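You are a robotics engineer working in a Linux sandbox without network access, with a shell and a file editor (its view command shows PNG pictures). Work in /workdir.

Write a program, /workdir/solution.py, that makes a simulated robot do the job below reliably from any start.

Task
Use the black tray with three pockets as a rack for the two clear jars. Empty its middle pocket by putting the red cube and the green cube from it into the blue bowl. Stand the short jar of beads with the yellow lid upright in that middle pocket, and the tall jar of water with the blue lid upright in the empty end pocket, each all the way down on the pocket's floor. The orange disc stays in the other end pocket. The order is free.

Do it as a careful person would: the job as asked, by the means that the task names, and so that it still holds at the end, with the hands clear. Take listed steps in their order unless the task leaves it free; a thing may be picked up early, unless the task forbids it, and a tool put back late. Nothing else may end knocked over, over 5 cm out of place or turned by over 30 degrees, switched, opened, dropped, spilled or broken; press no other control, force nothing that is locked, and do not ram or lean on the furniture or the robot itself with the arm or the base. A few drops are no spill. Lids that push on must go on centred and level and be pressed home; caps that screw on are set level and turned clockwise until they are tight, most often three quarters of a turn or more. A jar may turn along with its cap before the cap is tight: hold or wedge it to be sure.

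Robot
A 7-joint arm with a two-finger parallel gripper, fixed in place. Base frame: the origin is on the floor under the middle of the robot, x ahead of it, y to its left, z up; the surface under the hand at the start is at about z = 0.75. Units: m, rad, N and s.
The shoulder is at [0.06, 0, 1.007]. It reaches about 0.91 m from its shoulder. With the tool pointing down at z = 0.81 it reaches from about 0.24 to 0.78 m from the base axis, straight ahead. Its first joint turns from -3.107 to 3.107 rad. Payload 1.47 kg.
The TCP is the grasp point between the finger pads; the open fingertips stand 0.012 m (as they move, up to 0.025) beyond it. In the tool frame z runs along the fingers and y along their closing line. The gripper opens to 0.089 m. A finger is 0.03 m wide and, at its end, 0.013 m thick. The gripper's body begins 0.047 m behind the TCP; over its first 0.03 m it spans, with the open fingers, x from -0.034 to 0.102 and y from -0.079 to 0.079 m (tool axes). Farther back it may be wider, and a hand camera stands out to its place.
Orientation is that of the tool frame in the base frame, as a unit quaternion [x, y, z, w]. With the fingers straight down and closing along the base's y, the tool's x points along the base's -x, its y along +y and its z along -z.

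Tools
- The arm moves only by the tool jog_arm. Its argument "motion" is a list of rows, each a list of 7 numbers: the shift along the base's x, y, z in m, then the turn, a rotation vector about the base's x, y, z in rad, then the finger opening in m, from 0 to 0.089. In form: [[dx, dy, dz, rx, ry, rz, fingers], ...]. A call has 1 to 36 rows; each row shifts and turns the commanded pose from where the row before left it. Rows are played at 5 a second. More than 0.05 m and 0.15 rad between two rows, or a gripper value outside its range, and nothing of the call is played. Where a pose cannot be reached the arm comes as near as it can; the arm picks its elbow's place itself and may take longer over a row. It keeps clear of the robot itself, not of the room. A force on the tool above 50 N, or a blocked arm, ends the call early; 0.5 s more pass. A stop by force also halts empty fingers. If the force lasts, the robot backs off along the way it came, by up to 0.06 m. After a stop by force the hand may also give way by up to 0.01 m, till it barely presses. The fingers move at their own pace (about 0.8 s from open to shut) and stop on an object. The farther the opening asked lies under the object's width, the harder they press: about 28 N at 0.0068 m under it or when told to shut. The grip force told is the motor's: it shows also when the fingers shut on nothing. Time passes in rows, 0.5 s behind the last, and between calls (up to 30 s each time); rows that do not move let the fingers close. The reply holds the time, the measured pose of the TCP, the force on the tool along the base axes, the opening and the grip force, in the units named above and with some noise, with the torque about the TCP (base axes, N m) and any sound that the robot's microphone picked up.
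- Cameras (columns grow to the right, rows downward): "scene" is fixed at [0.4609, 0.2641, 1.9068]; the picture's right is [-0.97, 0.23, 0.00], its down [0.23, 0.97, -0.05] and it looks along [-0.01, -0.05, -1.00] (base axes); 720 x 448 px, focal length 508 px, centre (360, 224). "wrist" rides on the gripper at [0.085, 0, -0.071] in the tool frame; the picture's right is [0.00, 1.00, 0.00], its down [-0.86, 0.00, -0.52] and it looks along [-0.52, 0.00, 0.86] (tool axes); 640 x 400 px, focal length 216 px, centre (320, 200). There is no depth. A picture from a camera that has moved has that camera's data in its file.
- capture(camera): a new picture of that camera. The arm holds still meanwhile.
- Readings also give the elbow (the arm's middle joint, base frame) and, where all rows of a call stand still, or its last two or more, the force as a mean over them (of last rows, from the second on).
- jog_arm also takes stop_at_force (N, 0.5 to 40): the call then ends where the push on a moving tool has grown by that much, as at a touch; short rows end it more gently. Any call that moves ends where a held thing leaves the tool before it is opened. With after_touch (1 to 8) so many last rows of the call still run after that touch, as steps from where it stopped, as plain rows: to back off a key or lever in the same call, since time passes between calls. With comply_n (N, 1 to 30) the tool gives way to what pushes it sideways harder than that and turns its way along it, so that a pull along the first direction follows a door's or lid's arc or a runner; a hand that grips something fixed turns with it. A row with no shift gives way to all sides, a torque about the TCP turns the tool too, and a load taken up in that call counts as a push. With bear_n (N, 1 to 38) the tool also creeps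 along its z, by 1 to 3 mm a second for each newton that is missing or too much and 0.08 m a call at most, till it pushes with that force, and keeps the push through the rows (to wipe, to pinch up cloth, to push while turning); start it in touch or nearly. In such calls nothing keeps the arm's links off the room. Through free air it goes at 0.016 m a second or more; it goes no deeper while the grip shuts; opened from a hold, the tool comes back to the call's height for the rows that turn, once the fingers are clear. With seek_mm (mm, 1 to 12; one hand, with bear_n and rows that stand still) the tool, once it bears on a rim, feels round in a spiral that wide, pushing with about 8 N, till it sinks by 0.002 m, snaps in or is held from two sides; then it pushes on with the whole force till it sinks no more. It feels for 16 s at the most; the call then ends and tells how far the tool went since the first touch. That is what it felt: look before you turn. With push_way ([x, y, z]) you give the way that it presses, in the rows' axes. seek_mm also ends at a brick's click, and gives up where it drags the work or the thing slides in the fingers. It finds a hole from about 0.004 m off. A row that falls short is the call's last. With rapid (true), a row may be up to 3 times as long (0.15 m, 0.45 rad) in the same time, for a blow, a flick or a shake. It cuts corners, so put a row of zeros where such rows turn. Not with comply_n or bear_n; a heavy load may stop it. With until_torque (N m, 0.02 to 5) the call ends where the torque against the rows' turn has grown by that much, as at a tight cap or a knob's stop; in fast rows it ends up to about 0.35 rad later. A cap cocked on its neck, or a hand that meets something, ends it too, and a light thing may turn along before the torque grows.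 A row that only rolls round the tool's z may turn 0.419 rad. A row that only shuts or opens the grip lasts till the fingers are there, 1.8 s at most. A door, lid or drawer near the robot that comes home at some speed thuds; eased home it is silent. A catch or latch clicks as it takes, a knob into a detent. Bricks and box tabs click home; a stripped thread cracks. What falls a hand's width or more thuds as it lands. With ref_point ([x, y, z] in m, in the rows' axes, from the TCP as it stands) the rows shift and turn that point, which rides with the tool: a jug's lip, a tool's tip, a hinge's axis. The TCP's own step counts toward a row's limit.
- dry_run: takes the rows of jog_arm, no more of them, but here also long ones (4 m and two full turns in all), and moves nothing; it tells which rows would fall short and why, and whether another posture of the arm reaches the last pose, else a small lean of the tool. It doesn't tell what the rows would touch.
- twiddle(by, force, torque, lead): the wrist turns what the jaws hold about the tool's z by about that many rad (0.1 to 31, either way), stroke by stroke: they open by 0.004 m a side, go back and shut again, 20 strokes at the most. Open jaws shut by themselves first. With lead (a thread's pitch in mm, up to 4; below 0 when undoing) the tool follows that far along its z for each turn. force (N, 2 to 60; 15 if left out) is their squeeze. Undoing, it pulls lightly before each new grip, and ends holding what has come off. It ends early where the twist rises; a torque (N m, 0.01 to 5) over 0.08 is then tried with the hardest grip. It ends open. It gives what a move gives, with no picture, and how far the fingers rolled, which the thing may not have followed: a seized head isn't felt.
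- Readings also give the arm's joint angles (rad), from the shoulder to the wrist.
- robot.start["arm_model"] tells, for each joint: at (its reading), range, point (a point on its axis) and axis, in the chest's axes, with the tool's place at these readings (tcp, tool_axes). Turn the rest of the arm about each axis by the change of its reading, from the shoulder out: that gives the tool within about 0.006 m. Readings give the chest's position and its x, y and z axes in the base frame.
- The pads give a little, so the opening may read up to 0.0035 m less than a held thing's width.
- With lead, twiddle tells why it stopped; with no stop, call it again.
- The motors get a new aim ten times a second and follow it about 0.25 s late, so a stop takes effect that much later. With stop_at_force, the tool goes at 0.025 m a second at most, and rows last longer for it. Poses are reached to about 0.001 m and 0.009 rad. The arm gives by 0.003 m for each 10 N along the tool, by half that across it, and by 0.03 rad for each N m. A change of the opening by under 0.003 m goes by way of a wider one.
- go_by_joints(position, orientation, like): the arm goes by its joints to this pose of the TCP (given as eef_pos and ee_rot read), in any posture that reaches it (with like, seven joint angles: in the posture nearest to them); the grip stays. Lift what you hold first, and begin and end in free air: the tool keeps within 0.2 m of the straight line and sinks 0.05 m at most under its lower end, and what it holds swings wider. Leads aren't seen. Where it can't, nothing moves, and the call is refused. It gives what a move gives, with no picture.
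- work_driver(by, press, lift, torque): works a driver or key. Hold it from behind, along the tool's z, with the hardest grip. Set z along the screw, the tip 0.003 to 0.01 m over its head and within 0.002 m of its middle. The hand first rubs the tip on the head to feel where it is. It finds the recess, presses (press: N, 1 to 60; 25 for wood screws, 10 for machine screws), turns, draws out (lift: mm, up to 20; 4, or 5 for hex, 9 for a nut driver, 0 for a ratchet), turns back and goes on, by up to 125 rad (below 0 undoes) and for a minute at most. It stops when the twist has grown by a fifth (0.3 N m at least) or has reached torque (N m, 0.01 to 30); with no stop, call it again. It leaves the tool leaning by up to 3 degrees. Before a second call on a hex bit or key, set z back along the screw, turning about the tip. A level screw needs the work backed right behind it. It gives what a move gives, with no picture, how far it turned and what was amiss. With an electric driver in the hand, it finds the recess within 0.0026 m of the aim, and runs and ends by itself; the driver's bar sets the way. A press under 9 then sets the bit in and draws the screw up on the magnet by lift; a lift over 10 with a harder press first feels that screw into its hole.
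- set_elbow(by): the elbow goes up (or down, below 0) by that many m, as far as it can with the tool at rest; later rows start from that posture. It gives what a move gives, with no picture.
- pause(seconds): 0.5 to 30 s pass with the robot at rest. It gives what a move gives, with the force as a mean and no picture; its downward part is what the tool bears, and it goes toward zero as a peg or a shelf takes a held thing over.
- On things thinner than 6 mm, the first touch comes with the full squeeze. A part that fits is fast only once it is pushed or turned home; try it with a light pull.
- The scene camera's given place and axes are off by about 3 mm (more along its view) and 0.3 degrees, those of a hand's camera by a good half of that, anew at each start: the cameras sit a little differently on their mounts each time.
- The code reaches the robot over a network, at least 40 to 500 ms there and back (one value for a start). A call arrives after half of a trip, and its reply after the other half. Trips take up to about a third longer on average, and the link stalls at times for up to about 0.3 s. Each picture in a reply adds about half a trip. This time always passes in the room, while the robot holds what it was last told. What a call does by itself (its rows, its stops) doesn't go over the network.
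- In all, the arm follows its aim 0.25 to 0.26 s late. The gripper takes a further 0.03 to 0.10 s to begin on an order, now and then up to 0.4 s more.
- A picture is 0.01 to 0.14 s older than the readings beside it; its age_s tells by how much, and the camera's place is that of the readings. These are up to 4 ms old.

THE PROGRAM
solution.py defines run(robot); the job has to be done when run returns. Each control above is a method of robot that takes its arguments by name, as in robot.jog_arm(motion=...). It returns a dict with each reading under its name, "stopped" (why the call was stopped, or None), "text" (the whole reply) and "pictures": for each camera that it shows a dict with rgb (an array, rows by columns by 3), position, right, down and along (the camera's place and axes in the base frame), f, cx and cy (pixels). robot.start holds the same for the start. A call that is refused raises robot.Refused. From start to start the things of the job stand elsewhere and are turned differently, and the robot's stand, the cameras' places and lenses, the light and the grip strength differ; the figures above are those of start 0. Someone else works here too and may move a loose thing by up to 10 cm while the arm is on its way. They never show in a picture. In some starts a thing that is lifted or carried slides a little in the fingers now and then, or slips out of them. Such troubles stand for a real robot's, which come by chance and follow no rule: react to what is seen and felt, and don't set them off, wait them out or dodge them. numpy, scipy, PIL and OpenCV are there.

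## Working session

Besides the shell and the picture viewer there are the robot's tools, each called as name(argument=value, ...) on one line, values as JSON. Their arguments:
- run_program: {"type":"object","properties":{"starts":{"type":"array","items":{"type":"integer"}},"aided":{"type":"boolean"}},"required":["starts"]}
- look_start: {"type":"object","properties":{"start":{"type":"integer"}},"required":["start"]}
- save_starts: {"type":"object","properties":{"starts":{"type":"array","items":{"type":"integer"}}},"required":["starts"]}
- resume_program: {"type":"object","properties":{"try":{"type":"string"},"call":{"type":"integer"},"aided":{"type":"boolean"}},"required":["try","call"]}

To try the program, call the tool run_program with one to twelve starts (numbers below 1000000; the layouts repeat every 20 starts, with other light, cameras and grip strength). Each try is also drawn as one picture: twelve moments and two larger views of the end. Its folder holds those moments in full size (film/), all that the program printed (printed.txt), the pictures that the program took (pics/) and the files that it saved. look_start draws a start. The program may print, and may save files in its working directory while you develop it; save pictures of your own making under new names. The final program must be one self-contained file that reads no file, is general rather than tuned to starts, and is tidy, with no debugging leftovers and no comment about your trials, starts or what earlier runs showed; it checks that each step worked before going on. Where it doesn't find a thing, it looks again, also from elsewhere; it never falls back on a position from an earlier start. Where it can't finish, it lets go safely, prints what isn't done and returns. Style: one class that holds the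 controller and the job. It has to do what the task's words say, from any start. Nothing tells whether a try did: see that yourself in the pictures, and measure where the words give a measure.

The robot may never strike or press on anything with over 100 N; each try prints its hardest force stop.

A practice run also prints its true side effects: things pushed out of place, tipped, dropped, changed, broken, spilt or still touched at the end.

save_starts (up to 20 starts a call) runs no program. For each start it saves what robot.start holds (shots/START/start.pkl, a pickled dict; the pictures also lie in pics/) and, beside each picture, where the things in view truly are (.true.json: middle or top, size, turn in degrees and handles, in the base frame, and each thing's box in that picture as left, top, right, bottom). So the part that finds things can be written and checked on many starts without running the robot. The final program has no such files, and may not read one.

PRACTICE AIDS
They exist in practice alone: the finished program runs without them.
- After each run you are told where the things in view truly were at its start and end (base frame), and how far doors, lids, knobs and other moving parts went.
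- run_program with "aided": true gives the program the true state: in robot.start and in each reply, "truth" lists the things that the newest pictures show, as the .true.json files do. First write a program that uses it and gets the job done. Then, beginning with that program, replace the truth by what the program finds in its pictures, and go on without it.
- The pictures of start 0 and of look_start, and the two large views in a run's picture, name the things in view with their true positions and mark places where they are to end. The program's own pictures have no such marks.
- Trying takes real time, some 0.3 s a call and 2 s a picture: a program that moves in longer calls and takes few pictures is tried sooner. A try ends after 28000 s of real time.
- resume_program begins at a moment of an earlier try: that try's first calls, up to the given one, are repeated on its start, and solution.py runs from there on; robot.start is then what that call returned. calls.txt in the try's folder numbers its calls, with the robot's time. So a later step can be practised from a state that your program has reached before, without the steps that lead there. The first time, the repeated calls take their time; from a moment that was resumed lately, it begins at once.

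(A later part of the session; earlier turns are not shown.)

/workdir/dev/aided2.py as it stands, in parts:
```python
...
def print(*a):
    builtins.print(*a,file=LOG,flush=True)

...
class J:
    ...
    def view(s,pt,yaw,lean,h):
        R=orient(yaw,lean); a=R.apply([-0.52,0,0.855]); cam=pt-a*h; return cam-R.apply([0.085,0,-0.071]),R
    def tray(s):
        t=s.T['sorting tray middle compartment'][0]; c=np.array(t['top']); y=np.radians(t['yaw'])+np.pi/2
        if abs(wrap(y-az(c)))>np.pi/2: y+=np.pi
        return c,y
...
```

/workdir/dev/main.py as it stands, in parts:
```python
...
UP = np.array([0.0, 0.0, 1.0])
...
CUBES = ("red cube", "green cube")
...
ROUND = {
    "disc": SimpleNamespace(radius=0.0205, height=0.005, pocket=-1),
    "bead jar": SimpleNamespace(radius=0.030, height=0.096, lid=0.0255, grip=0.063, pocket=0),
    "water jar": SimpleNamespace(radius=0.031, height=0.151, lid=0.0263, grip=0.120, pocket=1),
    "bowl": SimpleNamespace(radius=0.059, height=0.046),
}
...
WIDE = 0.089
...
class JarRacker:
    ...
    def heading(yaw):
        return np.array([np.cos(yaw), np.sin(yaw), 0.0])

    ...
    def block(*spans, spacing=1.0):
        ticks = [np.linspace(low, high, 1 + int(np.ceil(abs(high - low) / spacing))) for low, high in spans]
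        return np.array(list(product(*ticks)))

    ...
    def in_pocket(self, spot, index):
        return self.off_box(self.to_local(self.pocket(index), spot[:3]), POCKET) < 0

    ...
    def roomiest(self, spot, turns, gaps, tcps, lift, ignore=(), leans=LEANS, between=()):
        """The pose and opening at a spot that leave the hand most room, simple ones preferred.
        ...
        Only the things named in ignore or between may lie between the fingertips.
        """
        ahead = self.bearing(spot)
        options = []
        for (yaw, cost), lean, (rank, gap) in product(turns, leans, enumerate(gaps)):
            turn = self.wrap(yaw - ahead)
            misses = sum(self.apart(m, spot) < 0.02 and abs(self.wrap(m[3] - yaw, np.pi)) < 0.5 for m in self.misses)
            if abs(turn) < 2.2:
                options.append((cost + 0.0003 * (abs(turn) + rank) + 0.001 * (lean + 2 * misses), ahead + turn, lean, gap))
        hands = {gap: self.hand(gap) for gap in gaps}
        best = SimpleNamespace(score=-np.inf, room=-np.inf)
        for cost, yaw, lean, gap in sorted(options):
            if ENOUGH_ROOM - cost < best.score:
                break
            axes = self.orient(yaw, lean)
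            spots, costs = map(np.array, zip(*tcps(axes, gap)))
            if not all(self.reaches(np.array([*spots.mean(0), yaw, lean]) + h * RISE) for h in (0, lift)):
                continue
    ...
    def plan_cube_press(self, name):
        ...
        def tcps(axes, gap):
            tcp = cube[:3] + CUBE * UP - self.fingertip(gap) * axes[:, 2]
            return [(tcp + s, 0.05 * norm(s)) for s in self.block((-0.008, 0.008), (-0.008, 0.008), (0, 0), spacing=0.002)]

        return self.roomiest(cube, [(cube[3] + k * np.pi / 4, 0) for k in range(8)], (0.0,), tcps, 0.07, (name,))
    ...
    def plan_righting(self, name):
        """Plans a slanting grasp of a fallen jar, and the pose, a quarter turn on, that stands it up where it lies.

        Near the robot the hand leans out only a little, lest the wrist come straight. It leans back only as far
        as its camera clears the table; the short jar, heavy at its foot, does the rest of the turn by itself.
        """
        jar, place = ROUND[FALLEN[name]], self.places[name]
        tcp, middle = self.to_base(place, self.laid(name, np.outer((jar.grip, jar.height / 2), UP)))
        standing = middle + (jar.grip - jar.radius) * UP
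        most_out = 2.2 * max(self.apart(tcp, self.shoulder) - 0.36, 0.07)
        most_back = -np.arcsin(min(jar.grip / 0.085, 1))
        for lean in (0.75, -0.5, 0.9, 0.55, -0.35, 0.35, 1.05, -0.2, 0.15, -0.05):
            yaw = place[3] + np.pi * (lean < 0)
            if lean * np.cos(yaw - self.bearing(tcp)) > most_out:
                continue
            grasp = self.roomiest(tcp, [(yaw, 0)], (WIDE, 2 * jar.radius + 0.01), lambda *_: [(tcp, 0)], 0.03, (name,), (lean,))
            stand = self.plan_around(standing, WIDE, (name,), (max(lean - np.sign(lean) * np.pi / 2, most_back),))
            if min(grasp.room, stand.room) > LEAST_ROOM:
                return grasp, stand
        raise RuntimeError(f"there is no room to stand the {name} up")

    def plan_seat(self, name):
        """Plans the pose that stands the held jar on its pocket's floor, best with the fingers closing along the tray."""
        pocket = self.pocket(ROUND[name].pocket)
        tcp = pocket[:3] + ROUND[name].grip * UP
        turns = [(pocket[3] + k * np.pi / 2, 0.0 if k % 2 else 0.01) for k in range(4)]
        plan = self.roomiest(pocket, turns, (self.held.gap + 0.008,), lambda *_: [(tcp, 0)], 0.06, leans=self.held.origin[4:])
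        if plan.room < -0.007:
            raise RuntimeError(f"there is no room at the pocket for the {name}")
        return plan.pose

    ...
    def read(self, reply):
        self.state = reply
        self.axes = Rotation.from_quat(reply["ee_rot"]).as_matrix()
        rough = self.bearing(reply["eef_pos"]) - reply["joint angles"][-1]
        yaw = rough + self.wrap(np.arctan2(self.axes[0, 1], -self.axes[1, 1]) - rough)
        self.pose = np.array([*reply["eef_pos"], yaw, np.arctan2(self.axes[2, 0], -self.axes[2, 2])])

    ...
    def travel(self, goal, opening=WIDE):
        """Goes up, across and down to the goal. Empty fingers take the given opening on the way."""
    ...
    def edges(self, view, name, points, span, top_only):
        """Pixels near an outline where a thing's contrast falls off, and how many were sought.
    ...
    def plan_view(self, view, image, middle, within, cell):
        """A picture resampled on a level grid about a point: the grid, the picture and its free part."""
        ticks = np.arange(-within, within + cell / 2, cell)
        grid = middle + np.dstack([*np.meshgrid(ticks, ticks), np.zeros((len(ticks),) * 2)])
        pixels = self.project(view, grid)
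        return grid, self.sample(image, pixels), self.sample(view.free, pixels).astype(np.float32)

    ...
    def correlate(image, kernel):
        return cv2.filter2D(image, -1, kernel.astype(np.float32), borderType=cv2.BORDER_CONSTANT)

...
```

```bash
cd /workdir && sed -n 380,760p dev/main.py
```

```text
        return bool(reply["stopped"])

    def eased(self, distance, angle):
        stride = 0.03 if self.held else 0.048
        count = 1 + int(np.pi / 2 * max(distance / stride, angle / 0.14))
        return (1 - np.cos(np.linspace(0, np.pi, count + 1))) / 2

    def move(self, goal):
        """Goes straight from the measured pose to the goal."""
        change = goal - self.pose
        shares = self.eased(norm(change[:3]), norm(change[3:]) + 0.02)
        if len(shares) > 37:
            self.move(self.pose + change / 2)
            return self.move(goal)
        poses = self.pose + shares[:, None] * change
        axes = Rotation.from_matrix([self.axes] + [self.orient(*p[3:]) for p in poses[1:]])
        self.jog(np.hstack([np.diff(poses[:, :3], axis=0), (axes[1:] * axes[:-1].inv()).as_rotvec()]))

    def shift(self, step, **options):
        """Shifts the hand without turning it; tells whether a touch ended the move."""
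        shares = np.diff(self.eased(norm(step), 0))
        return self.jog(np.outer(shares, [*step, 0, 0, 0]), **options)

    def lower(self, z, force=4):
        return self.shift((z - self.pose[2]) * UP, stop_at_force=force)

    def rise(self, z):
        """Goes straight up, and toward the robot where the reach ends."""
        top = self.pose + (z - self.pose[2]) * RISE
        straight = [p for p in np.linspace(self.pose, top, 12) if self.reaches(p)]
        if z > self.pose[2] + 0.003 and len(straight) > 1:
            self.shift(straight[-1][:3] - self.pose[:3])
        if z > self.pose[2] + 0.01:
            self.move(self.drawn_in(top))

    def travel(self, goal, opening=WIDE):
        """Goes up, across and down to the goal. Empty fingers take the given opening on the way."""
        lowest = max(goal[2], self.pose[2])
        if not self.held and self.apart(goal, self.pose) > 0.15:
            lowest = max(lowest, self.table + LOOK_HEIGHT)
        z = self.clear_height(goal, lowest)
        self.rise(z)
        if not self.held:
            self.opening = opening
        if z > goal[2] + 0.01:
            self.move(self.drawn_in(goal + (z - goal[2]) * RISE))
        self.move(goal)

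    def ease_posture(self):
        """Takes the arm, high over the table, back to a posture with its elbow up and its wrist untwisted."""
        self.rise(self.table + SEARCH_HEIGHT)
        spot = self.out_at(self.bearing(self.pose)) + SEARCH_HEIGHT * UP
        ahead = float(self.bearing(spot))
        orientation = Rotation.from_matrix(self.orient(ahead, 0)).as_quat()
        self.read(self.robot.go_by_joints(position=spot.tolist(), orientation=orientation.tolist(),
                                          like=[ahead, 0, 0, 1.7, 0, 1.4, 0]))

    def set_fingers(self, opening):
        self.opening = opening
        self.jog(np.zeros((1, 6)))

    def grasp(self, name):
        """Shuts the fingers on a thing and checks its width."""
        opening = self.opening
        self.set_fingers(0.0)
        gap = self.state["finger_gap"]
        excess = gap - np.ptp(self.solid(name)[:, 1])
        if not (-0.004 < excess < 0.0015 if name in CUBES else -0.006 < excess < 0.003):
            self.set_fingers(opening)
            self.misses.append(self.pose)
            raise RuntimeError(f"the fingers did not shut on the {name}")
        points = (self.to_base(self.places.pop(name), self.solid(name)) - self.pose[:3]) @ self.axes
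        self.held = SimpleNamespace(name=name, gap=gap, points=points, origin=self.pose.copy())

    def release(self, clearance):
        """Lets go of the held thing and lifts the fingers off it."""
        held, self.held = self.held, None
        points = held.points @ self.axes.T + self.pose[:3]
        self.places[held.name] = np.array([*points.mean(0)[:2], self.ground(points.mean(0)), self.pose[3]])
        self.set_fingers(min(held.gap + 2 * clearance, WIDE))
        self.rise(self.pose[2] + 0.07)

    def put_back(self):
        """Sets the held thing down where it was taken."""
        origin = self.held.origin
        self.rise(max(self.pose[2], origin[2] + 0.09))
        self.travel(self.drawn_in(origin + 0.06 * RISE))
        self.move(origin + 0.04 * RISE)
        self.set_down()

    def set_down(self):
        """Lowers the held thing until it touches, and lets go."""
        self.lower(self.held.origin[2] - 0.006)
        self.release(0.004)

    # Seeing

    def look(self, camera="wrist"):
        return self.make_view(self.robot.capture(camera=camera)["pictures"][camera], camera == "wrist")

    def make_view(self, picture, on_wrist):
        """Balances a picture and maps, for each thing, its colour and the contrast at its edge."""
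        rgb = picture["rgb"].astype(np.float32)
        pixels = rgb[::4, ::4].reshape(-1, 3)
        high, low = pixels.max(1), pixels.min(1)
        pale = (high < 245) & (low > 0.75 * high) & (high >= np.median(high))
        image = (rgb / (np.median(pixels[pale], 0) if pale.sum() > 50 else 200)).astype(np.float32)
        hue, saturation, value = cv2.split(cv2.cvtColor(cv2.GaussianBlur(image, (0, 0), 0.7), cv2.COLOR_RGB2HSV))
        vivid = np.clip(2 * saturation * value / (value + 0.12), 0, 1)
        colour = {name: vivid * np.clip(2 - 2 * np.abs(self.wrap(hue - middle, 360)) / width, 0, 1)
                  for name, (middle, width) in HUES.items()}
        colour.update({name: colour[jar] for name, jar in FALLEN.items()})
        colour["tray"] = np.clip((0.62 - value) / 0.45, 0, 1)
        red, green, blue = cv2.split(image)
        contrast = {**colour, "tray": -(red + green + blue) / 3, "disc": red - blue,
                    "red cube": red - (green + blue) / 2, "green cube": 1.5 * green - 0.75 * (red + blue)}
        view = SimpleNamespace(image=image, colour=colour, contrast=contrast, on_wrist=on_wrist, f=picture["f"],
                               centre=np.array([picture["cx"], picture["cy"]]) - 0.5,
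                               position=np.array(picture["position"], float),
                               axes=np.array([picture[k] for k in ("right", "down", "along")], float),
                               free=np.ones(value.shape, np.uint8))
        if not on_wrist:
            return view
        view.free[int(0.875 * len(value)):] = 0
        return self.masked(view, [part @ self.axes.T + self.pose[:3] for part in self.hand_parts()])

    def hand_parts(self):
        """Convex parts of the fingers and their load, as the hand camera sees them, in tool axes."""
        tip, y = self.fingertip(self.state["finger_gap"]), self.state["finger_gap"] / 2
        pad = [(y, tip), (y + 0.013, tip), (y + 0.013, tip - 0.03), (y, tip - 0.04)]
        link = [(y + 0.013, tip - 0.035), (y + 0.03, tip - 0.06), (0.045, -0.07), (0.015, -0.07), (y, tip - 0.04)]
        parts = [np.array([[x, side * a, z] for a, z in part for x in (-0.015, 0.015)])
                 for part in (pad, link) for side in (-1, 1)]
        if self.held:
            parts.append(np.vstack([self.held.points, self.held.points - 0.01 * self.axes[2]]))
        return parts

    def masked(self, view, solids):
        view = copy(view)
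        view.free = view.free.copy()
        for points in solids:
            polygon = np.clip(self.outline(view, points), -9999, 9999).round().astype(np.int32)
            cv2.fillConvexPoly(view.free, polygon, 0)
            cv2.polylines(view.free, [polygon], True, 0, 8)
        return view

    def camera(self, view, mount=None):
        if not view.on_wrist:
            return view.position, view.axes
        mount = self.mount if mount is None else mount
        return view.position + mount[:3] @ view.axes, Rotation.from_rotvec(mount[3:]).as_matrix() @ view.axes

    def project(self, view, points, mount=None):
        position, axes = self.camera(view, mount)
        local = (points - position) @ axes.T
        return view.centre + view.f * local[..., :2] / np.maximum(local[..., 2:], 0.01)

    def cast(self, view, pixel, z):
        position, axes = self.camera(view)
        ray = np.append((pixel - view.centre) / view.f, 1.0) @ axes
        return position + ray * (z - position[2]) / min(ray[2], -1e-3)

    def outline(self, view, points, mount=None):
        pixels = self.project(view, points, mount)
        return pixels[cv2.convexHull(pixels.astype(np.float32), returnPoints=False)[:, 0]]

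    def silhouette(self, view, points):
        mask = np.zeros_like(view.free)
        cv2.fillConvexPoly(mask, (np.clip(self.outline(view, points), -9999, 9999) * 16).astype(np.int32), 1, shift=4)
        return (mask & view.free) > 0

    @staticmethod
    def sample(image, pixels):
        pixels = pixels.astype(np.float32)
        return cv2.remap(image, pixels[..., 0], pixels[..., 1], cv2.INTER_LINEAR)

    @staticmethod
    def sides(polygon):
        step = np.roll(polygon, -1, 0) - polygon
        length = np.maximum(norm(step, axis=1), 1e-9)
        return step, length, np.column_stack([step[:, 1], -step[:, 0]]) / length[:, None]

    def outside(self, polygon, pixels):
        _, length, normal = self.sides(polygon)
        return (pixels @ normal.T - (polygon * normal).sum(1))[:, length > 0.01].max(1)

    def edges(self, view, name, points, span, top_only):
        """Pixels near an outline where a thing's contrast falls off, and how many were sought.

        A fall into shade outweighs a like fall into light, which may be the edge of the thing's shadow.
        """
        pixels = self.project(view, points)
        hull = cv2.convexHull(pixels.astype(np.float32), returnPoints=False)[:, 0]
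        raised = (points[hull, 2] > points[:, 2].max() - 0.001) | (not top_only)
        step, length, normal = self.sides(pixels[hull])
        ends = np.cumsum(length)
        along = (np.arange(120) + 0.5) * ends[-1] / 120
        side = np.searchsorted(ends, along)
        base = pixels[hull][side] + step[side] * (1 - (ends[side] - along) / length[side])[:, None]
        offsets = np.arange(-span - 1, span + 1.01, 0.5)
        rays = base[:, None] + offsets[:, None] * normal[side][:, None]
        sought = (self.sample(view.free, rays).min(1) > 0) & (raised & np.roll(raised, -1))[side]
        profile = self.sample(view.contrast[name], rays)
        fall = np.maximum(profile[:, :-4] - profile[:, 4:], 0)
        peak = (fall / (1 - 3 * np.minimum(profile[:, 4:], 0))).argmax(1)
        weight = fall ** 2 * (np.abs(np.arange(fall.shape[1]) - peak[:, None]) <= 3)
        shift = weight @ offsets[2:-2] / (weight.sum(1) + 1e-9)
        return (base + shift[:, None] * normal[side])[sought & (fall.max(1) > 0.08)], sought.sum()

    def fit(self, view, name, guess, z_spread=0.0):
        """Fits a thing's place to its edges, but for those in the shadow at its foot.

        The score is the share of its outline that they bear out.
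        """
        marking = self.marking(name)
        spread = np.array([0.01, 0.01, z_spread, 0.0 if name in ROUND else 0.1 if name == "tray" else 0.5])
        limit = np.array([np.inf, np.inf, 3, np.inf])
        size = np.sqrt(cv2.contourArea(self.outline(view, self.to_base(guess, marking)).astype(np.float32)))

        def misfit(v):
            polygon = self.outline(view, self.to_base(guess + v * spread, marking))
            return np.append(self.outside(polygon, pixels) - BLOOM.get(name, 0.0), v)

        x = np.zeros(4)
        for share in (0.2, 0.1, 0.04):
            points = self.to_base(guess + x * spread, marking)
            pixels, sought = self.edges(view, name, points, np.clip(round(share * size), 2, 14), name in (*CUBES, "tray"))
            if len(pixels) < 15:
                return SimpleNamespace(place=guess, score=0.0)
            x = least_squares(misfit, x, loss="cauchy", f_scale=max(1.0, 0.1 * share * size),
                              bounds=(-limit, limit), max_nfev=20, xtol=1e-3, ftol=1e-3).x
        close = np.abs(misfit(x)[:-4]) < np.clip(0.025 * size, 1.5, 3)
        return SimpleNamespace(place=guess + x * spread, pixels=pixels[close], score=close.sum() / sought)

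    def blobs(self, view, name):
        """Patches of a thing's colour. A cube's are also split by brightness, to part it from its like."""
        mask = (view.colour[name] > 0.5) & (view.free > 0)
        for level in (-1, 0.2, 0.3, 0.45) if name in CUBES else (-1,):
            patches = cv2.morphologyEx(np.uint8(mask & (view.contrast[name] > level)), cv2.MORPH_OPEN, np.ones((3, 3)))
            count, labels, stats, middles = cv2.connectedComponentsWithStats(patches)
            yield from ((labels == k, middles[k]) for k in range(1, count) if stats[k, cv2.CC_STAT_AREA] >= 15)

    def find_marked(self, view, name, near, within, gauge):
        """Fits of a cube, the disc or a lid. With gauge, the height is taken from the size in the picture."""
        marking = self.marking(name)
        found = []
        for blob, pixel in self.blobs(view, name):
            def overlap(place):
                model = self.silhouette(view, self.to_base(place, marking))
                return (model & blob).sum() / (model | blob).sum()

            guess = np.array([*self.cast(view, pixel, near[2] + marking[:, 2].mean())[:2], near[2], 0.0])
            if self.apart(guess, near) > within or any(self.apart(guess, f.place) < 0.015 for f in found):
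                continue
            if name not in ROUND:
                guess = max((guess + (0, 0, 0, a) for a in np.arange(0, np.pi, np.pi / 16)), key=overlap)
            if overlap(guess) < 0.25:
                continue
            fit = self.fit(view, name, guess, 0.02 * gauge)
            doubt = 0.006 + 0.25 * norm(guess[:3] - view.position) ** 2 if name in CUBES else 0.018
            if gauge and fit.place[2] < self.ground(fit.place) + doubt:
                level = self.ground(fit.place)
                top = self.project(view, fit.place[:3] + marking[:, 2].max() * UP)
                spot = self.cast(view, top, level + marking[:, 2].max())
                fit = self.fit(view, name, np.array([*spot[:2], level, fit.place[3]]))
            fit.score = (fit.score + overlap(fit.place)) / 2
            if fit.score > 0.6 and fit.place[2] < self.table + 0.04 and (name in CUBES or not self.in_bowl(fit.place)):
                found.append(fit)
        return found

    def find_fallen(self, view, name, near, within):
        """Fits of a lid on edge, each turned to where the outline of the clear body shows beside it."""
        solid = self.solid(name)
        jar = np.vstack([solid[solid[:, 0] > LID], self.marking(name)])

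        def support(place):
            pixels, sought = self.edges(view, "tray", self.to_base(place, jar), 2, False)
            return len(pixels) / max(sought, 80)

        fits = self.find_marked(view, name, near, within, False)
        turns = np.add.outer((0, np.pi), np.linspace(-0.24, 0.24, 13)).ravel()
        for fit in fits:
            fit.place = max((fit.place + (0, 0, 0, turn) for turn in turns), key=support)
        return [fit for fit in fits if support(fit.place) > 0.55]

    def plan_view(self, view, image, middle, within, cell):
        """A picture resampled on a level grid about a point: the grid, the picture and its free part."""
        ticks = np.arange(-within, within + cell / 2, cell)
        grid = middle + np.dstack([*np.meshgrid(ticks, ticks), np.zeros((len(ticks),) * 2)])
        pixels = self.project(view, grid)
        return grid, self.sample(image, pixels), self.sample(view.free, pixels).astype(np.float32)

    @staticmethod
    def correlate(image, kernel):
        return cv2.filter2D(image, -1, kernel.astype(np.float32), borderType=cv2.BORDER_CONSTANT)

    def find_bowl(self, view, near, within):
        """The best circle of the rim's size with blue inside."""
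        bowl, cell = ROUND["bowl"], 0.002
        middle = np.array([*near[:2], self.table + bowl.height])
        grid, plan, free = self.plan_view(view, np.dstack([view.image, view.colour["bowl"]]), middle, within + bowl.radius, cell)
        plan, free = cv2.GaussianBlur(plan, (0, 0), 0.8), cv2.erode(free, np.ones((5, 5)))
        gy, gx = np.gradient(np.log(plan[..., :3] + 0.1), axis=(0, 1))
        power = cv2.blur((gx ** 2 + gy ** 2).sum(2), (3, 3)) + 0.05 ** 2
        even, odd = (cv2.blur(g.sum(2), (3, 3)) / power * free for g in (gx ** 2 - gy ** 2, 2 * gx * gy))
        x, y = np.meshgrid(*[np.arange(-34, 35) * cell] * 2)
        radius, angle = np.hypot(x, y), np.arctan2(y, x)
        ring, inner = np.exp(-0.5 * ((radius - bowl.radius) / cell) ** 2), (radius < bowl.radius - cell) * radius
        ring, inner = ring / ring.sum(), inner / inner.sum()
        rim = self.correlate(even, ring * np.cos(2 * angle)) + self.correlate(odd, ring * np.sin(2 * angle))
        rim /= np.maximum(self.correlate(free, ring), 0.5)
        blue = self.correlate(np.minimum(2 * plan[..., 3], 1) * free, inner) / np.maximum(self.correlate(free, inner), 0.2)
        score = rim * np.clip(2 * blue - 0.7, 0, 1)
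        best = np.unravel_index(score.argmax(), score.shape)
        fit = SimpleNamespace(place=np.array([*grid[best][:2], self.table, 0.0]), score=score[best])
        return [fit] if fit.score > 0.5 else []

    def tray_guess(self, view, near, within):
        """The best dark rectangle of the tray's size, with the yaw that is nearest to the given one."""
        cell = 0.005
        filled = np.max([view.colour["tray"] * (1 - view.colour["bowl"])] + [view.colour[n] for n in ("disc", *CUBES)], 0)
        middle = np.array([*near[:2], self.table + 0.7 * TRAY[2]])
        grid, plan, free = self.plan_view(view, filled, middle, within + TRAY[0] / 2, cell)
        patch = np.dstack(np.meshgrid(*[np.arange(-30, 31) * cell] * 2))
        guesses = []
        for yaw in near[3] + np.arange(-15, 15) * np.pi / 30:
            off = self.off_box(patch @ self.spin(yaw)[:2, :2], TRAY[:2])
            inner, ring = off < 0, (off > 0) & (off < 0.025)
            score = self.correlate((plan - 0.5) * free, inner / inner.sum() - ring / ring.sum())
            best = np.unravel_index(score.argmax(), score.shape)
            guesses.append((score[best], *grid[best][:2], self.table, yaw))
        return np.array(max(guesses)[1:])

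    def find_tray(self, view, near, within):
        """Fits of the tray. One that is not known yet must have the disc in an end pocket."""
        view = self.masked(view, [self.to_base(self.places[n], self.solid(n)) for n in JARS if n in self.places])
        if within < 0.5:
            level = np.array([*near[:2], self.table, near[3]])
            fits = [self.fit(view, "tray", guess, 0.001) for guess in (level, self.tray_guess(view, near, within))]
            fits[1].score -= 0.03
            for fit in fits:
                if fit.score > 0 and not self.shows_an_end(view, fit):
                    fit.place[:3] -= self.to_local(level, fit.place[:3])[0] * self.heading(level[3])
        else:
            fits = []
            for disc in self.find_marked(view, "disc", near, within, False):
                fit = self.fit(view, "tray", self.tray_guess(view, disc.place, PITCH), 0.001)
                u, v, _ = self.to_local(fit.place, disc.place[:3])
                fit.place[3] += np.pi * (u > 0)
                if abs(abs(u) - PITCH) < 0.03 and abs(v) < 0.04:
                    fits.append(fit)
        for fit in fits:
            fit.place[2] = self.table
        return [fit for fit in fits if fit.score > 0.7]

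    def shows_an_end(self, view, fit):
        """Tells whether a fit of the tray rests on a short side too, without which it is loose lengthwise."""
        rim = np.array([self.cast(view, pixel, fit.place[2] + TRAY[2]) for pixel in fit.pixels])
        return (np.abs(self.to_local(fit.place, rim)[:, 1]) < 0.04).sum() > 3

    def find(self, view, name, near=None, within=0.13, gauge=False):
        """Fits of a thing near a place, or anywhere within reach, the best first."""
        if near is None:
            near, within = np.array([*self.shoulder[:2], self.table, 0.0]), 0.95
        if name == "tray":
            found = self.find_tray(view, near, within)
        elif name == "bowl":
            found = self.find_bowl(view, near, within)
        elif name in FALLEN:
            found = self.find_fallen(view, name, near, within)
        else:
            found = self.find_marked(view, name, near, within, gauge)
        return sorted(found, key=lambda fit: -fit.score)

    def track(self, view, name, in_focus):
        """Updates a thing's place from a view. One seen aslant and in passing changes only if it has clearly moved."""
        known = self.places[name]
        found = self.find(view, name, known, 0.25 if in_focus and name in (*CUBES, *JARS, *FALLEN) else 0.13, in_focus)
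        if found:
            sight = view.position - found[0].place[:3] - self.marking(name)[:, 2].max() * UP
            if in_focus or name == "tray" or self.apart(found[0].place, known) > 0.02 * norm(sight[:2]) / sight[2]:
```

```bash
cd /workdir && sed -n 760,1200p dev/main.py
```

```text
            if in_focus or name == "tray" or self.apart(found[0].place, known) > 0.02 * norm(sight[:2]) / sight[2]:
                self.places[name] = found[0].place
        return bool(found)

    def observe(self, name):
        """Takes a picture and updates a thing and its neighbours; tells whether the thing was seen."""
        view = self.look()
        if not self.track(view, name, True):
            return False
        for other, place in list(self.places.items()):
            if other != name and self.apart(place, self.places[name]) < (0.13 if other == "tray" else 0.3):
                self.track(view, other, False)
        return True

    def candidates(self, views, name):
        """Places anywhere within reach where these views clearly show the thing, the likeliest first."""
        fits = [fit for view in views for fit in self.find(view, name) if fit.score > 0.77]
        return [fit.place for fit in sorted(fits, key=lambda fit: -fit.score)]

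    def guesses(self, forms):
        """Where a thing may be in each form: where it was last, then what both cameras show from high poses."""
        last = [self.places.pop(form) for form in forms if form in self.places]
        yield from product(forms, last[:1])
        ahead = self.bearing(self.places.get("tray", self.pose))
        for turn in (0, 0.5, 1.0, 0.25, -0.5, -1.0):
            self.travel(self.vantage(self.out_at(ahead + turn), SEARCH_HEIGHT))
            views = [self.look(), self.look("scene")]
            yield from [(form, place) for form in forms for place in self.candidates(views, form)[:2]]

    def locate(self, name):
        """Measures a thing from straight above, searching for it if need be; gives the form that it was found in."""
        tried = []
        for form, guess in self.guesses([name] + [form for form, jar in FALLEN.items() if jar == name]):
            if sum(form == other and self.apart(guess, spot) < 0.04 for other, spot in tried) > 1:
                continue
            tried.append((form, guess))
            self.places[form] = guess
            for _ in range(3):
                expected = self.places[form]
                self.travel(self.vantage(expected, LOOK_HEIGHT + 0.03 * (name == "water jar")))
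                if not self.observe(form):
                    break
                if self.apart(self.places[form], expected) < 0.04:
                    return form
            del self.places[form]
        raise RuntimeError(f"the {name} was not found")

    def calibrate(self):
        """Finds the hand camera's error on its mount and the table's height, from several views of the disc."""
        disc, marking = self.places["disc"].copy(), self.marking("disc")
        aside = 0.12 * self.heading(self.bearing(disc) + np.pi / 2)
        sights = []
        for pose in (self.vantage(disc, LOOK_HEIGHT, 1.4, 0.2), self.vantage(disc[:3] + aside, LOOK_HEIGHT),
                     self.vantage(disc[:3] - aside, LOOK_HEIGHT), self.vantage(disc, LOOK_HEIGHT, -1.4, 0.2),
                     self.vantage(disc, LOOK_HEIGHT - 0.02, 0, 0)):
            self.travel(pose)
            view = self.look()
            sights += [(view, fit) for fit in self.find(view, "disc", disc, 0.02)[:1]]
        if len(sights) < 4:
            return False
        spread = np.repeat([0.002, 0.003, 0.02, 0.01, 1.0], [3, 3, 2, 1, 1])

        def misfit(v):
            mount, offset, bloom = np.split(v * spread, (6, 9))
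            points = marking + disc[:3] + offset
            return np.concatenate([self.outside(self.outline(view, points, mount), fit.pixels) - bloom
                                   for view, fit in sights] + [0.7 * v])

        result = least_squares(misfit, np.zeros(10), loss="soft_l1", f_scale=0.7)
        if np.percentile(np.abs(result.fun[:-10]), 85) > 1.0:
            return False
        self.mount, offset, _ = np.split(result.x * spread, (6, 9))
        lift = disc[2] + offset[2] - FLOOR - self.table
        self.table += lift
        self.places = {name: place + (0, 0, lift, 0) for name, place in self.places.items()}
        return True

    # The job

    def prepare(self):
        """Finds the things and calibrates the hand camera."""
        views = [self.make_view(picture, camera == "wrist") for camera, picture in self.robot.start["pictures"].items()]
        for name in ("tray", "bowl", *JARS):
            for place in self.candidates(views, name)[:1]:
                self.places[name] = place
        for _ in range(3):
            self.locate("tray")
            self.places["disc"] = self.pocket(-1)
            self.locate("disc")
            if self.calibrate():
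                break
        for name in CUBES:
            self.places.setdefault(name, self.pocket(0))
        for name in sorted(("bowl", *JARS), key=lambda n: self.bearing(self.places.get(n, self.pose))):
            self.guarded(self.locate, name)
        self.prepared = True

    def in_place(self, name):
        if name not in self.places:
            return False
        place = self.places[name]
        if name in CUBES:
            return self.in_bowl(place)
        if "tray" not in self.places:
            return False
        local = self.to_local(self.pocket(ROUND[name].pocket), place[:3])
        return self.off_box(local, POCKET - 2 * ROUND[name].radius) < 0.006 and local[2] < 0.012

    def approach(self, name, planner):
        """Hovers over a thing until a fresh look finds it where it is expected; gives the pose to go down to."""
        steady = False
        for _ in range(5):
            plan = planner(name)
            if plan.room < LEAST_ROOM:
                raise RuntimeError(f"there is no room to get at the {name}")
            self.travel(plan.pose + (HOVER - 0.005 * steady) * RISE, plan.gap)
            if steady:
                return plan.pose
            expected = self.places[name]
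            if not self.observe(name):
                raise RuntimeError(f"the {name} is not where it was seen")
            steady = norm((self.places[name] - expected)[:3]) < 0.012
        raise RuntimeError(f"the {name} does not stay put")

    def straddles(self, name):
        fit = self.fit(self.look(), name, self.places[name])
        return fit.score > 0.55 and self.apart(fit.place, self.places[name]) < 0.01

    def pick(self, name, planner):
        """Grasps a thing. A spot where the hand has missed is met at another yaw the next time."""
        pose = self.approach(name, planner)
        looked_twice = any(self.apart(miss, pose) < 0.004 for miss in self.misses)
        if self.lower(pose[2]) and self.pose[2] > pose[2] + 0.015:
            self.misses.append(pose)
            raise RuntimeError(f"the hand met something on its way to the {name}")
        if name in JARS and not looked_twice and not self.straddles(name):
            self.misses.append(pose)
            raise RuntimeError(f"the {name} is not seen between the fingers")
        self.grasp(name)

    def drag_cube(self, name):
        """Slides a cube that the fingers cannot straddle to a freer spot, by pressing lightly on its top."""
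        pose = self.approach(name, self.plan_cube_press)
        step = self.plan_cube_slide(name)
        if not self.lower(pose[2] - 0.005, force=2):
            raise RuntimeError(f"the fingers missed the {name}")
        self.jog(np.tile([*step / 8, 0, 0, 0], (8, 1)), bear_n=2.5)
        self.rise(pose[2] + HOVER)

    def face_bowl(self):
        """Carries the cube to just short of the bowl and checks where the bowl is; gives the hand's yaw and lean."""
        for _ in range(4):
            bowl = self.places["bowl"]
            plan = self.plan_around(bowl[:3] + 0.05 * UP, 0.035, ("bowl", *CUBES))
            if plan.room < LEAST_ROOM:
                raise RuntimeError("there is no room to get at the bowl")
            yaw, lean = plan.pose[3:]
            self.travel(np.array([*(bowl[:3] + 0.1 * UP - (0.015 + 0.05 * np.sin(lean)) * self.heading(yaw)), yaw, lean]))
            if not self.observe("bowl"):
                self.locate("bowl")
            if self.apart(self.places["bowl"], bowl) < 0.015:
                return yaw, lean
        raise RuntimeError("the bowl does not stay put")

    def bowl_cube(self, name):
        """Takes a cube to the bowl and lets go just over its bottom, beside any cube in it."""
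        if self.plan_cube_grasp(name).room < LEAST_ROOM:
            self.drag_cube(name)
            self.locate(name)
        self.pick(name, self.plan_cube_grasp)
        self.rise(self.table + 0.1)
        yaw, lean = self.face_bowl()
        bowl = self.places["bowl"]
        others = [self.places[n] - bowl for n in CUBES if self.in_place(n)]
        side = self.heading(np.arctan2(-others[0][1], -others[0][0]) if others else yaw)
        spot = bowl[:3] + 0.014 * side - self.orient(yaw, lean) @ self.held.points.mean(0)
        self.travel(np.array([*spot[:2], self.table + 0.097, yaw, lean]))
        z = self.table + 0.04 + 0.018 * np.sin(lean)
        if self.lower(z, force=3) and self.pose[2] > z + 0.032:
            raise RuntimeError("the hand met something over the bowl")
        self.release(0.0045)

    def rack_jar(self, name):
        """Stands a jar on its pocket's floor; it lets go only after a touch at the floor's level."""
        if any(self.in_pocket(place, ROUND[name].pocket) for n, place in self.places.items() if n not in (name, "tray")):
            raise RuntimeError(f"the pocket for the {name} is not empty")
        self.pick(name, self.plan_jar_grasp)
        self.rise(self.pose[2] + HOVER)
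        for _ in range(3):
            self.travel(self.plan_seat(name) + HOVER * RISE)
            tray = self.places["tray"]
            if self.state["finger_gap"] < self.held.gap - 0.004:
                raise RuntimeError(f"the {name} has slid down to its lid")
            if not self.observe("tray"):
                raise RuntimeError("the tray is not where it was seen")
            if self.apart(self.places["tray"], tray) > 0.01:
                continue
            seat = self.plan_seat(name)
            self.move(seat + (HOVER - 0.003) * RISE)
            if self.lower(seat[2] + TRAY[2] + 0.004):
                continue
            self.move(seat + (TRAY[2] + 0.001) * RISE)
            if self.lower(seat[2] - 0.008, force=5) and self.pose[2] < seat[2] + 0.018:
                return self.release(0.005)
        raise RuntimeError(f"the {name} did not go down into its pocket")

    def slant(self):
        """How far the held jar's foot hangs out toward the hand's heading, in rad, by the torque of its weight."""
        torques = []
        for _ in range(6):
            self.jog(np.zeros((1, 6)))
            torques.append(self.state["moment"] @ self.axes[:, 1])
        return np.clip(-np.mean(torques) / SWAY, -0.7, 0.7)

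    def right_jar(self, name):
        """Stands a fallen jar up. It may sag in the fingers, so it is set plumb by feel before it is put down."""
        grasp, stand = self.plan_righting(name)
        self.travel(self.drawn_in(grasp.pose + HOVER * RISE), grasp.gap)
        self.move(grasp.pose + 0.9 * HOVER * RISE)
        if self.lower(grasp.pose[2]) and self.pose[2] > grasp.pose[2] + 0.008:
            raise RuntimeError(f"the hand met something on its way to the {name}")
        self.grasp(name)
        self.rise(self.pose[2] + HOVER)
        for yaw, lean in ((grasp.pose[3], 0), (stand.pose[3], 0), stand.pose[3:]):
            self.travel(self.drawn_in([*stand.pose[:2], stand.pose[2] + HOVER, yaw, lean]))
        for _ in range(2):
            stand.pose[4] -= self.slant()
            self.move(self.drawn_in(stand.pose + HOVER * RISE))
        self.held.name, self.held.origin = FALLEN[name], stand.pose
        self.put_back()

    def attempt(self, name):
        """One try to bring a thing to its place, and to see that it is there."""
        if name in JARS:
            self.locate("tray")
        elif "bowl" not in self.places:
            self.locate("bowl")
        form = self.locate(name)
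        if form in FALLEN:
            self.right_jar(form)
            form = self.locate(name)
        if form == name and not self.in_place(name):
            (self.rack_jar if name in JARS else self.bowl_cube)(name)
            self.locate(name)
        if self.in_place(name):
            self.done.add(name)

    def work(self):
        """One pass over what is still to do, then a look over the whole, which strikes off what no longer holds."""
        if not self.prepared:
            self.prepare()
        for group in (CUBES, JARS[:1], JARS[1:]):
            for name in group * TRIES:
                if name not in self.done:
                    self.guarded(self.attempt, name)
        for name in ("bead jar", "bowl"):
            self.guarded(self.locate, name)
        self.done = {name for name in self.done if self.in_place(name)}

    def guarded(self, step, *arguments):
        """Runs a step; if it fails, empties the hand and takes the arm up."""
        failures = (RuntimeError, self.robot.Refused)
        try:
            step(*arguments)
        except failures as trouble:
            print(f"Trouble: {trouble}.")
            for let_go in (self.put_back, self.set_down):
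                with suppress(*failures):
                    if self.held:
                        let_go()
            for _ in range(2):
                with suppress(*failures):
                    return self.ease_posture()

    def run(self):
        for _ in range(PASSES):
            if len(self.done) < len(CUBES + JARS):
                self.guarded(self.work)
        self.guarded(self.rise, self.table + SEARCH_HEIGHT)
        for name in CUBES + JARS:
            if name not in self.done:
                print(f"Not done: the {name} is not in {'the bowl' if name in CUBES else 'its pocket'}.")
        if len(self.done) == len(CUBES + JARS):
            print("Done: both cubes are in the bowl and both jars stand in their pockets.")


def run(robot):
    JarRacker(robot).run()
```

```bash
cd /workdir && python3 -m pyflakes dev/main.py 2>&1 | head; awk 'length>120{print FILENAME":"FNR": "length}' dev/main.py; python3 - <<'E'
import re
s=open('dev/main.py').read()
for m in re.findall(r'def (\w+)',s):
    n=len(re.findall(r'\b'+m+r'\b',s))
    if n<2: print('unused',m)
for m in re.findall(r'^([A-Z_]+) =',s,re.M):
    n=len(re.findall(r'\b'+m+r'\b',s))
    if n<2: print('unused',m)
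E
cat dev/sum.py; ls runs | tail -5
```

```text
python3.13: No module named pyflakes
dev/main.py:251: 123
dev/main.py:290: 123
dev/main.py:330: 128
dev/main.py:337: 122
dev/main.py:341: 126
dev/main.py:606: 122
dev/main.py:680: 129
dev/main.py:691: 123
dev/main.py:700: 122
dev/main.py:917: 122
dev/main.py:944: 121
unused __init__
import sys,glob,re,numpy as np
for d in sorted(glob.glob(f'/workdir/runs/{sys.argv[1]}_*')):
    try: L=open(d+'/log.txt').read().splitlines()
    except FileNotFoundError: continue
    print('==',d.split('/')[-1],[l.strip() for l in L if l.startswith('   calib')],L[-1][-6:])
    for k,l in enumerate(L):
        e=re.search(r'err \[(.*)\]',l); show=False
        if e and 'calib' in ' '.join(x[:9] for x in L[:k]) and '!' in l:
            v=np.abs(np.array(e.group(1).split(),float)).max(); show=v>(6 if 'bowl' in l or 'cube' in l else 4)
        if 'TROUBLE' in l or 'miss!' in l or 'heard' in l or 'out of reach' in l or 'guesses' in l and 'PIC' in l: show=True
        if 'MOVED' in l and 'held None' in l and not ('release' in ' '.join(L[max(0,k-8):k])): show=True
        if 'MOVED' in l and 'held None' not in l and not (l.split('held ')[1].split()[-1] in l.split('[')[0]) : show=True
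        if 'MOVED' in l and re.search('bowl|tray|disc',l.split('[')[0]): show=True
        h=re.search(r'held \[(.*)\] tilt (\d+)',l)
        if h:
            v=np.array(h.group(1).split(),float); show=int(h.group(2))>2 or min(abs(v[2]+17),abs(v[2]+46.5))>4.5 or np.abs(v[:2]).max()>4.5
        if show: print('  ',k,l[:170])
023_start120
023_start121
023_start123
023_start124
023_start82
```

```bash
cd /workdir && python3 - <<'E'
p='dev/main.py'
s=open(p).read()
def rep(a,b):
    global s
    assert s.count(a)==1,(a,s.count(a))
    s=s.replace(a,b)
rep('''                options.append((cost + 0.0003 * (abs(turn) + rank) + 0.001 * (lean + 2 * misses), ahead + turn, lean, gap))
''','''                cost += 0.0003 * (abs(turn) + rank) + 0.001 * (lean + 2 * misses)
                options.append((cost, ahead + turn, lean, gap))
''')
rep('''            return [(tcp + s, 0.05 * norm(s)) for s in self.block((-0.008, 0.008), (-0.008, 0.008), (0, 0), spacing=0.002)]
''','''            steps = self.block((-0.008, 0.008), (-0.008, 0.008), (0, 0), spacing=0.002)
            return [(tcp + step, 0.05 * norm(step)) for step in steps]
''')
rep('''        most_back = -np.arcsin(min(jar.grip / 0.085, 1))
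''','''        most_back = -np.arcsin(min(jar.grip / 0.085, 1))
        gaps = (WIDE, 2 * jar.radius + 0.01)
''')
rep('''            grasp = self.roomiest(tcp, [(yaw, 0)], (WIDE, 2 * jar.radius + 0.01), lambda *_: [(tcp, 0)], 0.03, (name,), (lean,))
''','''            grasp = self.roomiest(tcp, [(yaw, 0)], gaps, lambda *_: [(tcp, 0)], 0.03, (name,), (lean,))
''')
rep('''        """Plans the pose that stands the held jar on its pocket's floor, best with the fingers closing along the tray."""
''','''        """Plans the pose that stands the held jar on its pocket's floor, best with the fingers along the tray."""
''')
rep('''        plan = self.roomiest(pocket, turns, (self.held.gap + 0.008,), lambda *_: [(tcp, 0)], 0.06, leans=self.held.origin[4:])
''','''        gaps, leans = (self.held.gap + 0.008,), self.held.origin[4:]
        plan = self.roomiest(pocket, turns, gaps, lambda *_: [(tcp, 0)], 0.06, leans=leans)
''')
rep('''            pixels, sought = self.edges(view, name, points, np.clip(round(share * size), 2, 14), name in (*CUBES, "tray"))
''','''            span = np.clip(round(share * size), 2, 14)
            pixels, sought = self.edges(view, name, points, span, name in (*CUBES, "tray"))
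''')
rep('''        grid, plan, free = self.plan_view(view, np.dstack([view.image, view.colour["bowl"]]), middle, within + bowl.radius, cell)
''','''        layers = np.dstack([view.image, view.colour["bowl"]])
        grid, plan, free = self.plan_view(view, layers, middle, within + bowl.radius, cell)
''')
rep('''        blue = self.correlate(np.minimum(2 * plan[..., 3], 1) * free, inner) / np.maximum(self.correlate(free, inner), 0.2)
''','''        blue = self.correlate(np.minimum(2 * plan[..., 3], 1) * free, inner)
        blue /= np.maximum(self.correlate(free, inner), 0.2)
''')
rep('''        filled = np.max([view.colour["tray"] * (1 - view.colour["bowl"])] + [view.colour[n] for n in ("disc", *CUBES)], 0)
''','''        black = view.colour["tray"] * (1 - view.colour["bowl"])
        filled = np.max([black] + [view.colour[name] for name in ("disc", *CUBES)], 0)
''')
rep('''            self.travel(np.array([*(bowl[:3] + 0.1 * UP - (0.015 + 0.05 * np.sin(lean)) * self.heading(yaw)), yaw, lean]))
''','''            spot = bowl[:3] + 0.1 * UP - (0.015 + 0.05 * np.sin(lean)) * self.heading(yaw)
            self.travel(np.array([*spot, yaw, lean]))
''')
rep('''        if any(self.in_pocket(place, ROUND[name].pocket) for n, place in self.places.items() if n not in (name, "tray")):
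''','''        others = [place for other, place in self.places.items() if other not in (name, "tray")]
        if any(self.in_pocket(place, ROUND[name].pocket) for place in others):
''')
open(p,'w').write(s)
E
awk 'length>120{print FILENAME":"FNR": "length}' dev/main.py; python3 -c "import ast;ast.parse(open('dev/main.py').read())"; diff dev/main.py dev/main_v5.py | grep -c '^[<>]'; cp dev/main.py dev/main_v6.py; cp dev/main.py solution.py
```

```text
32
```

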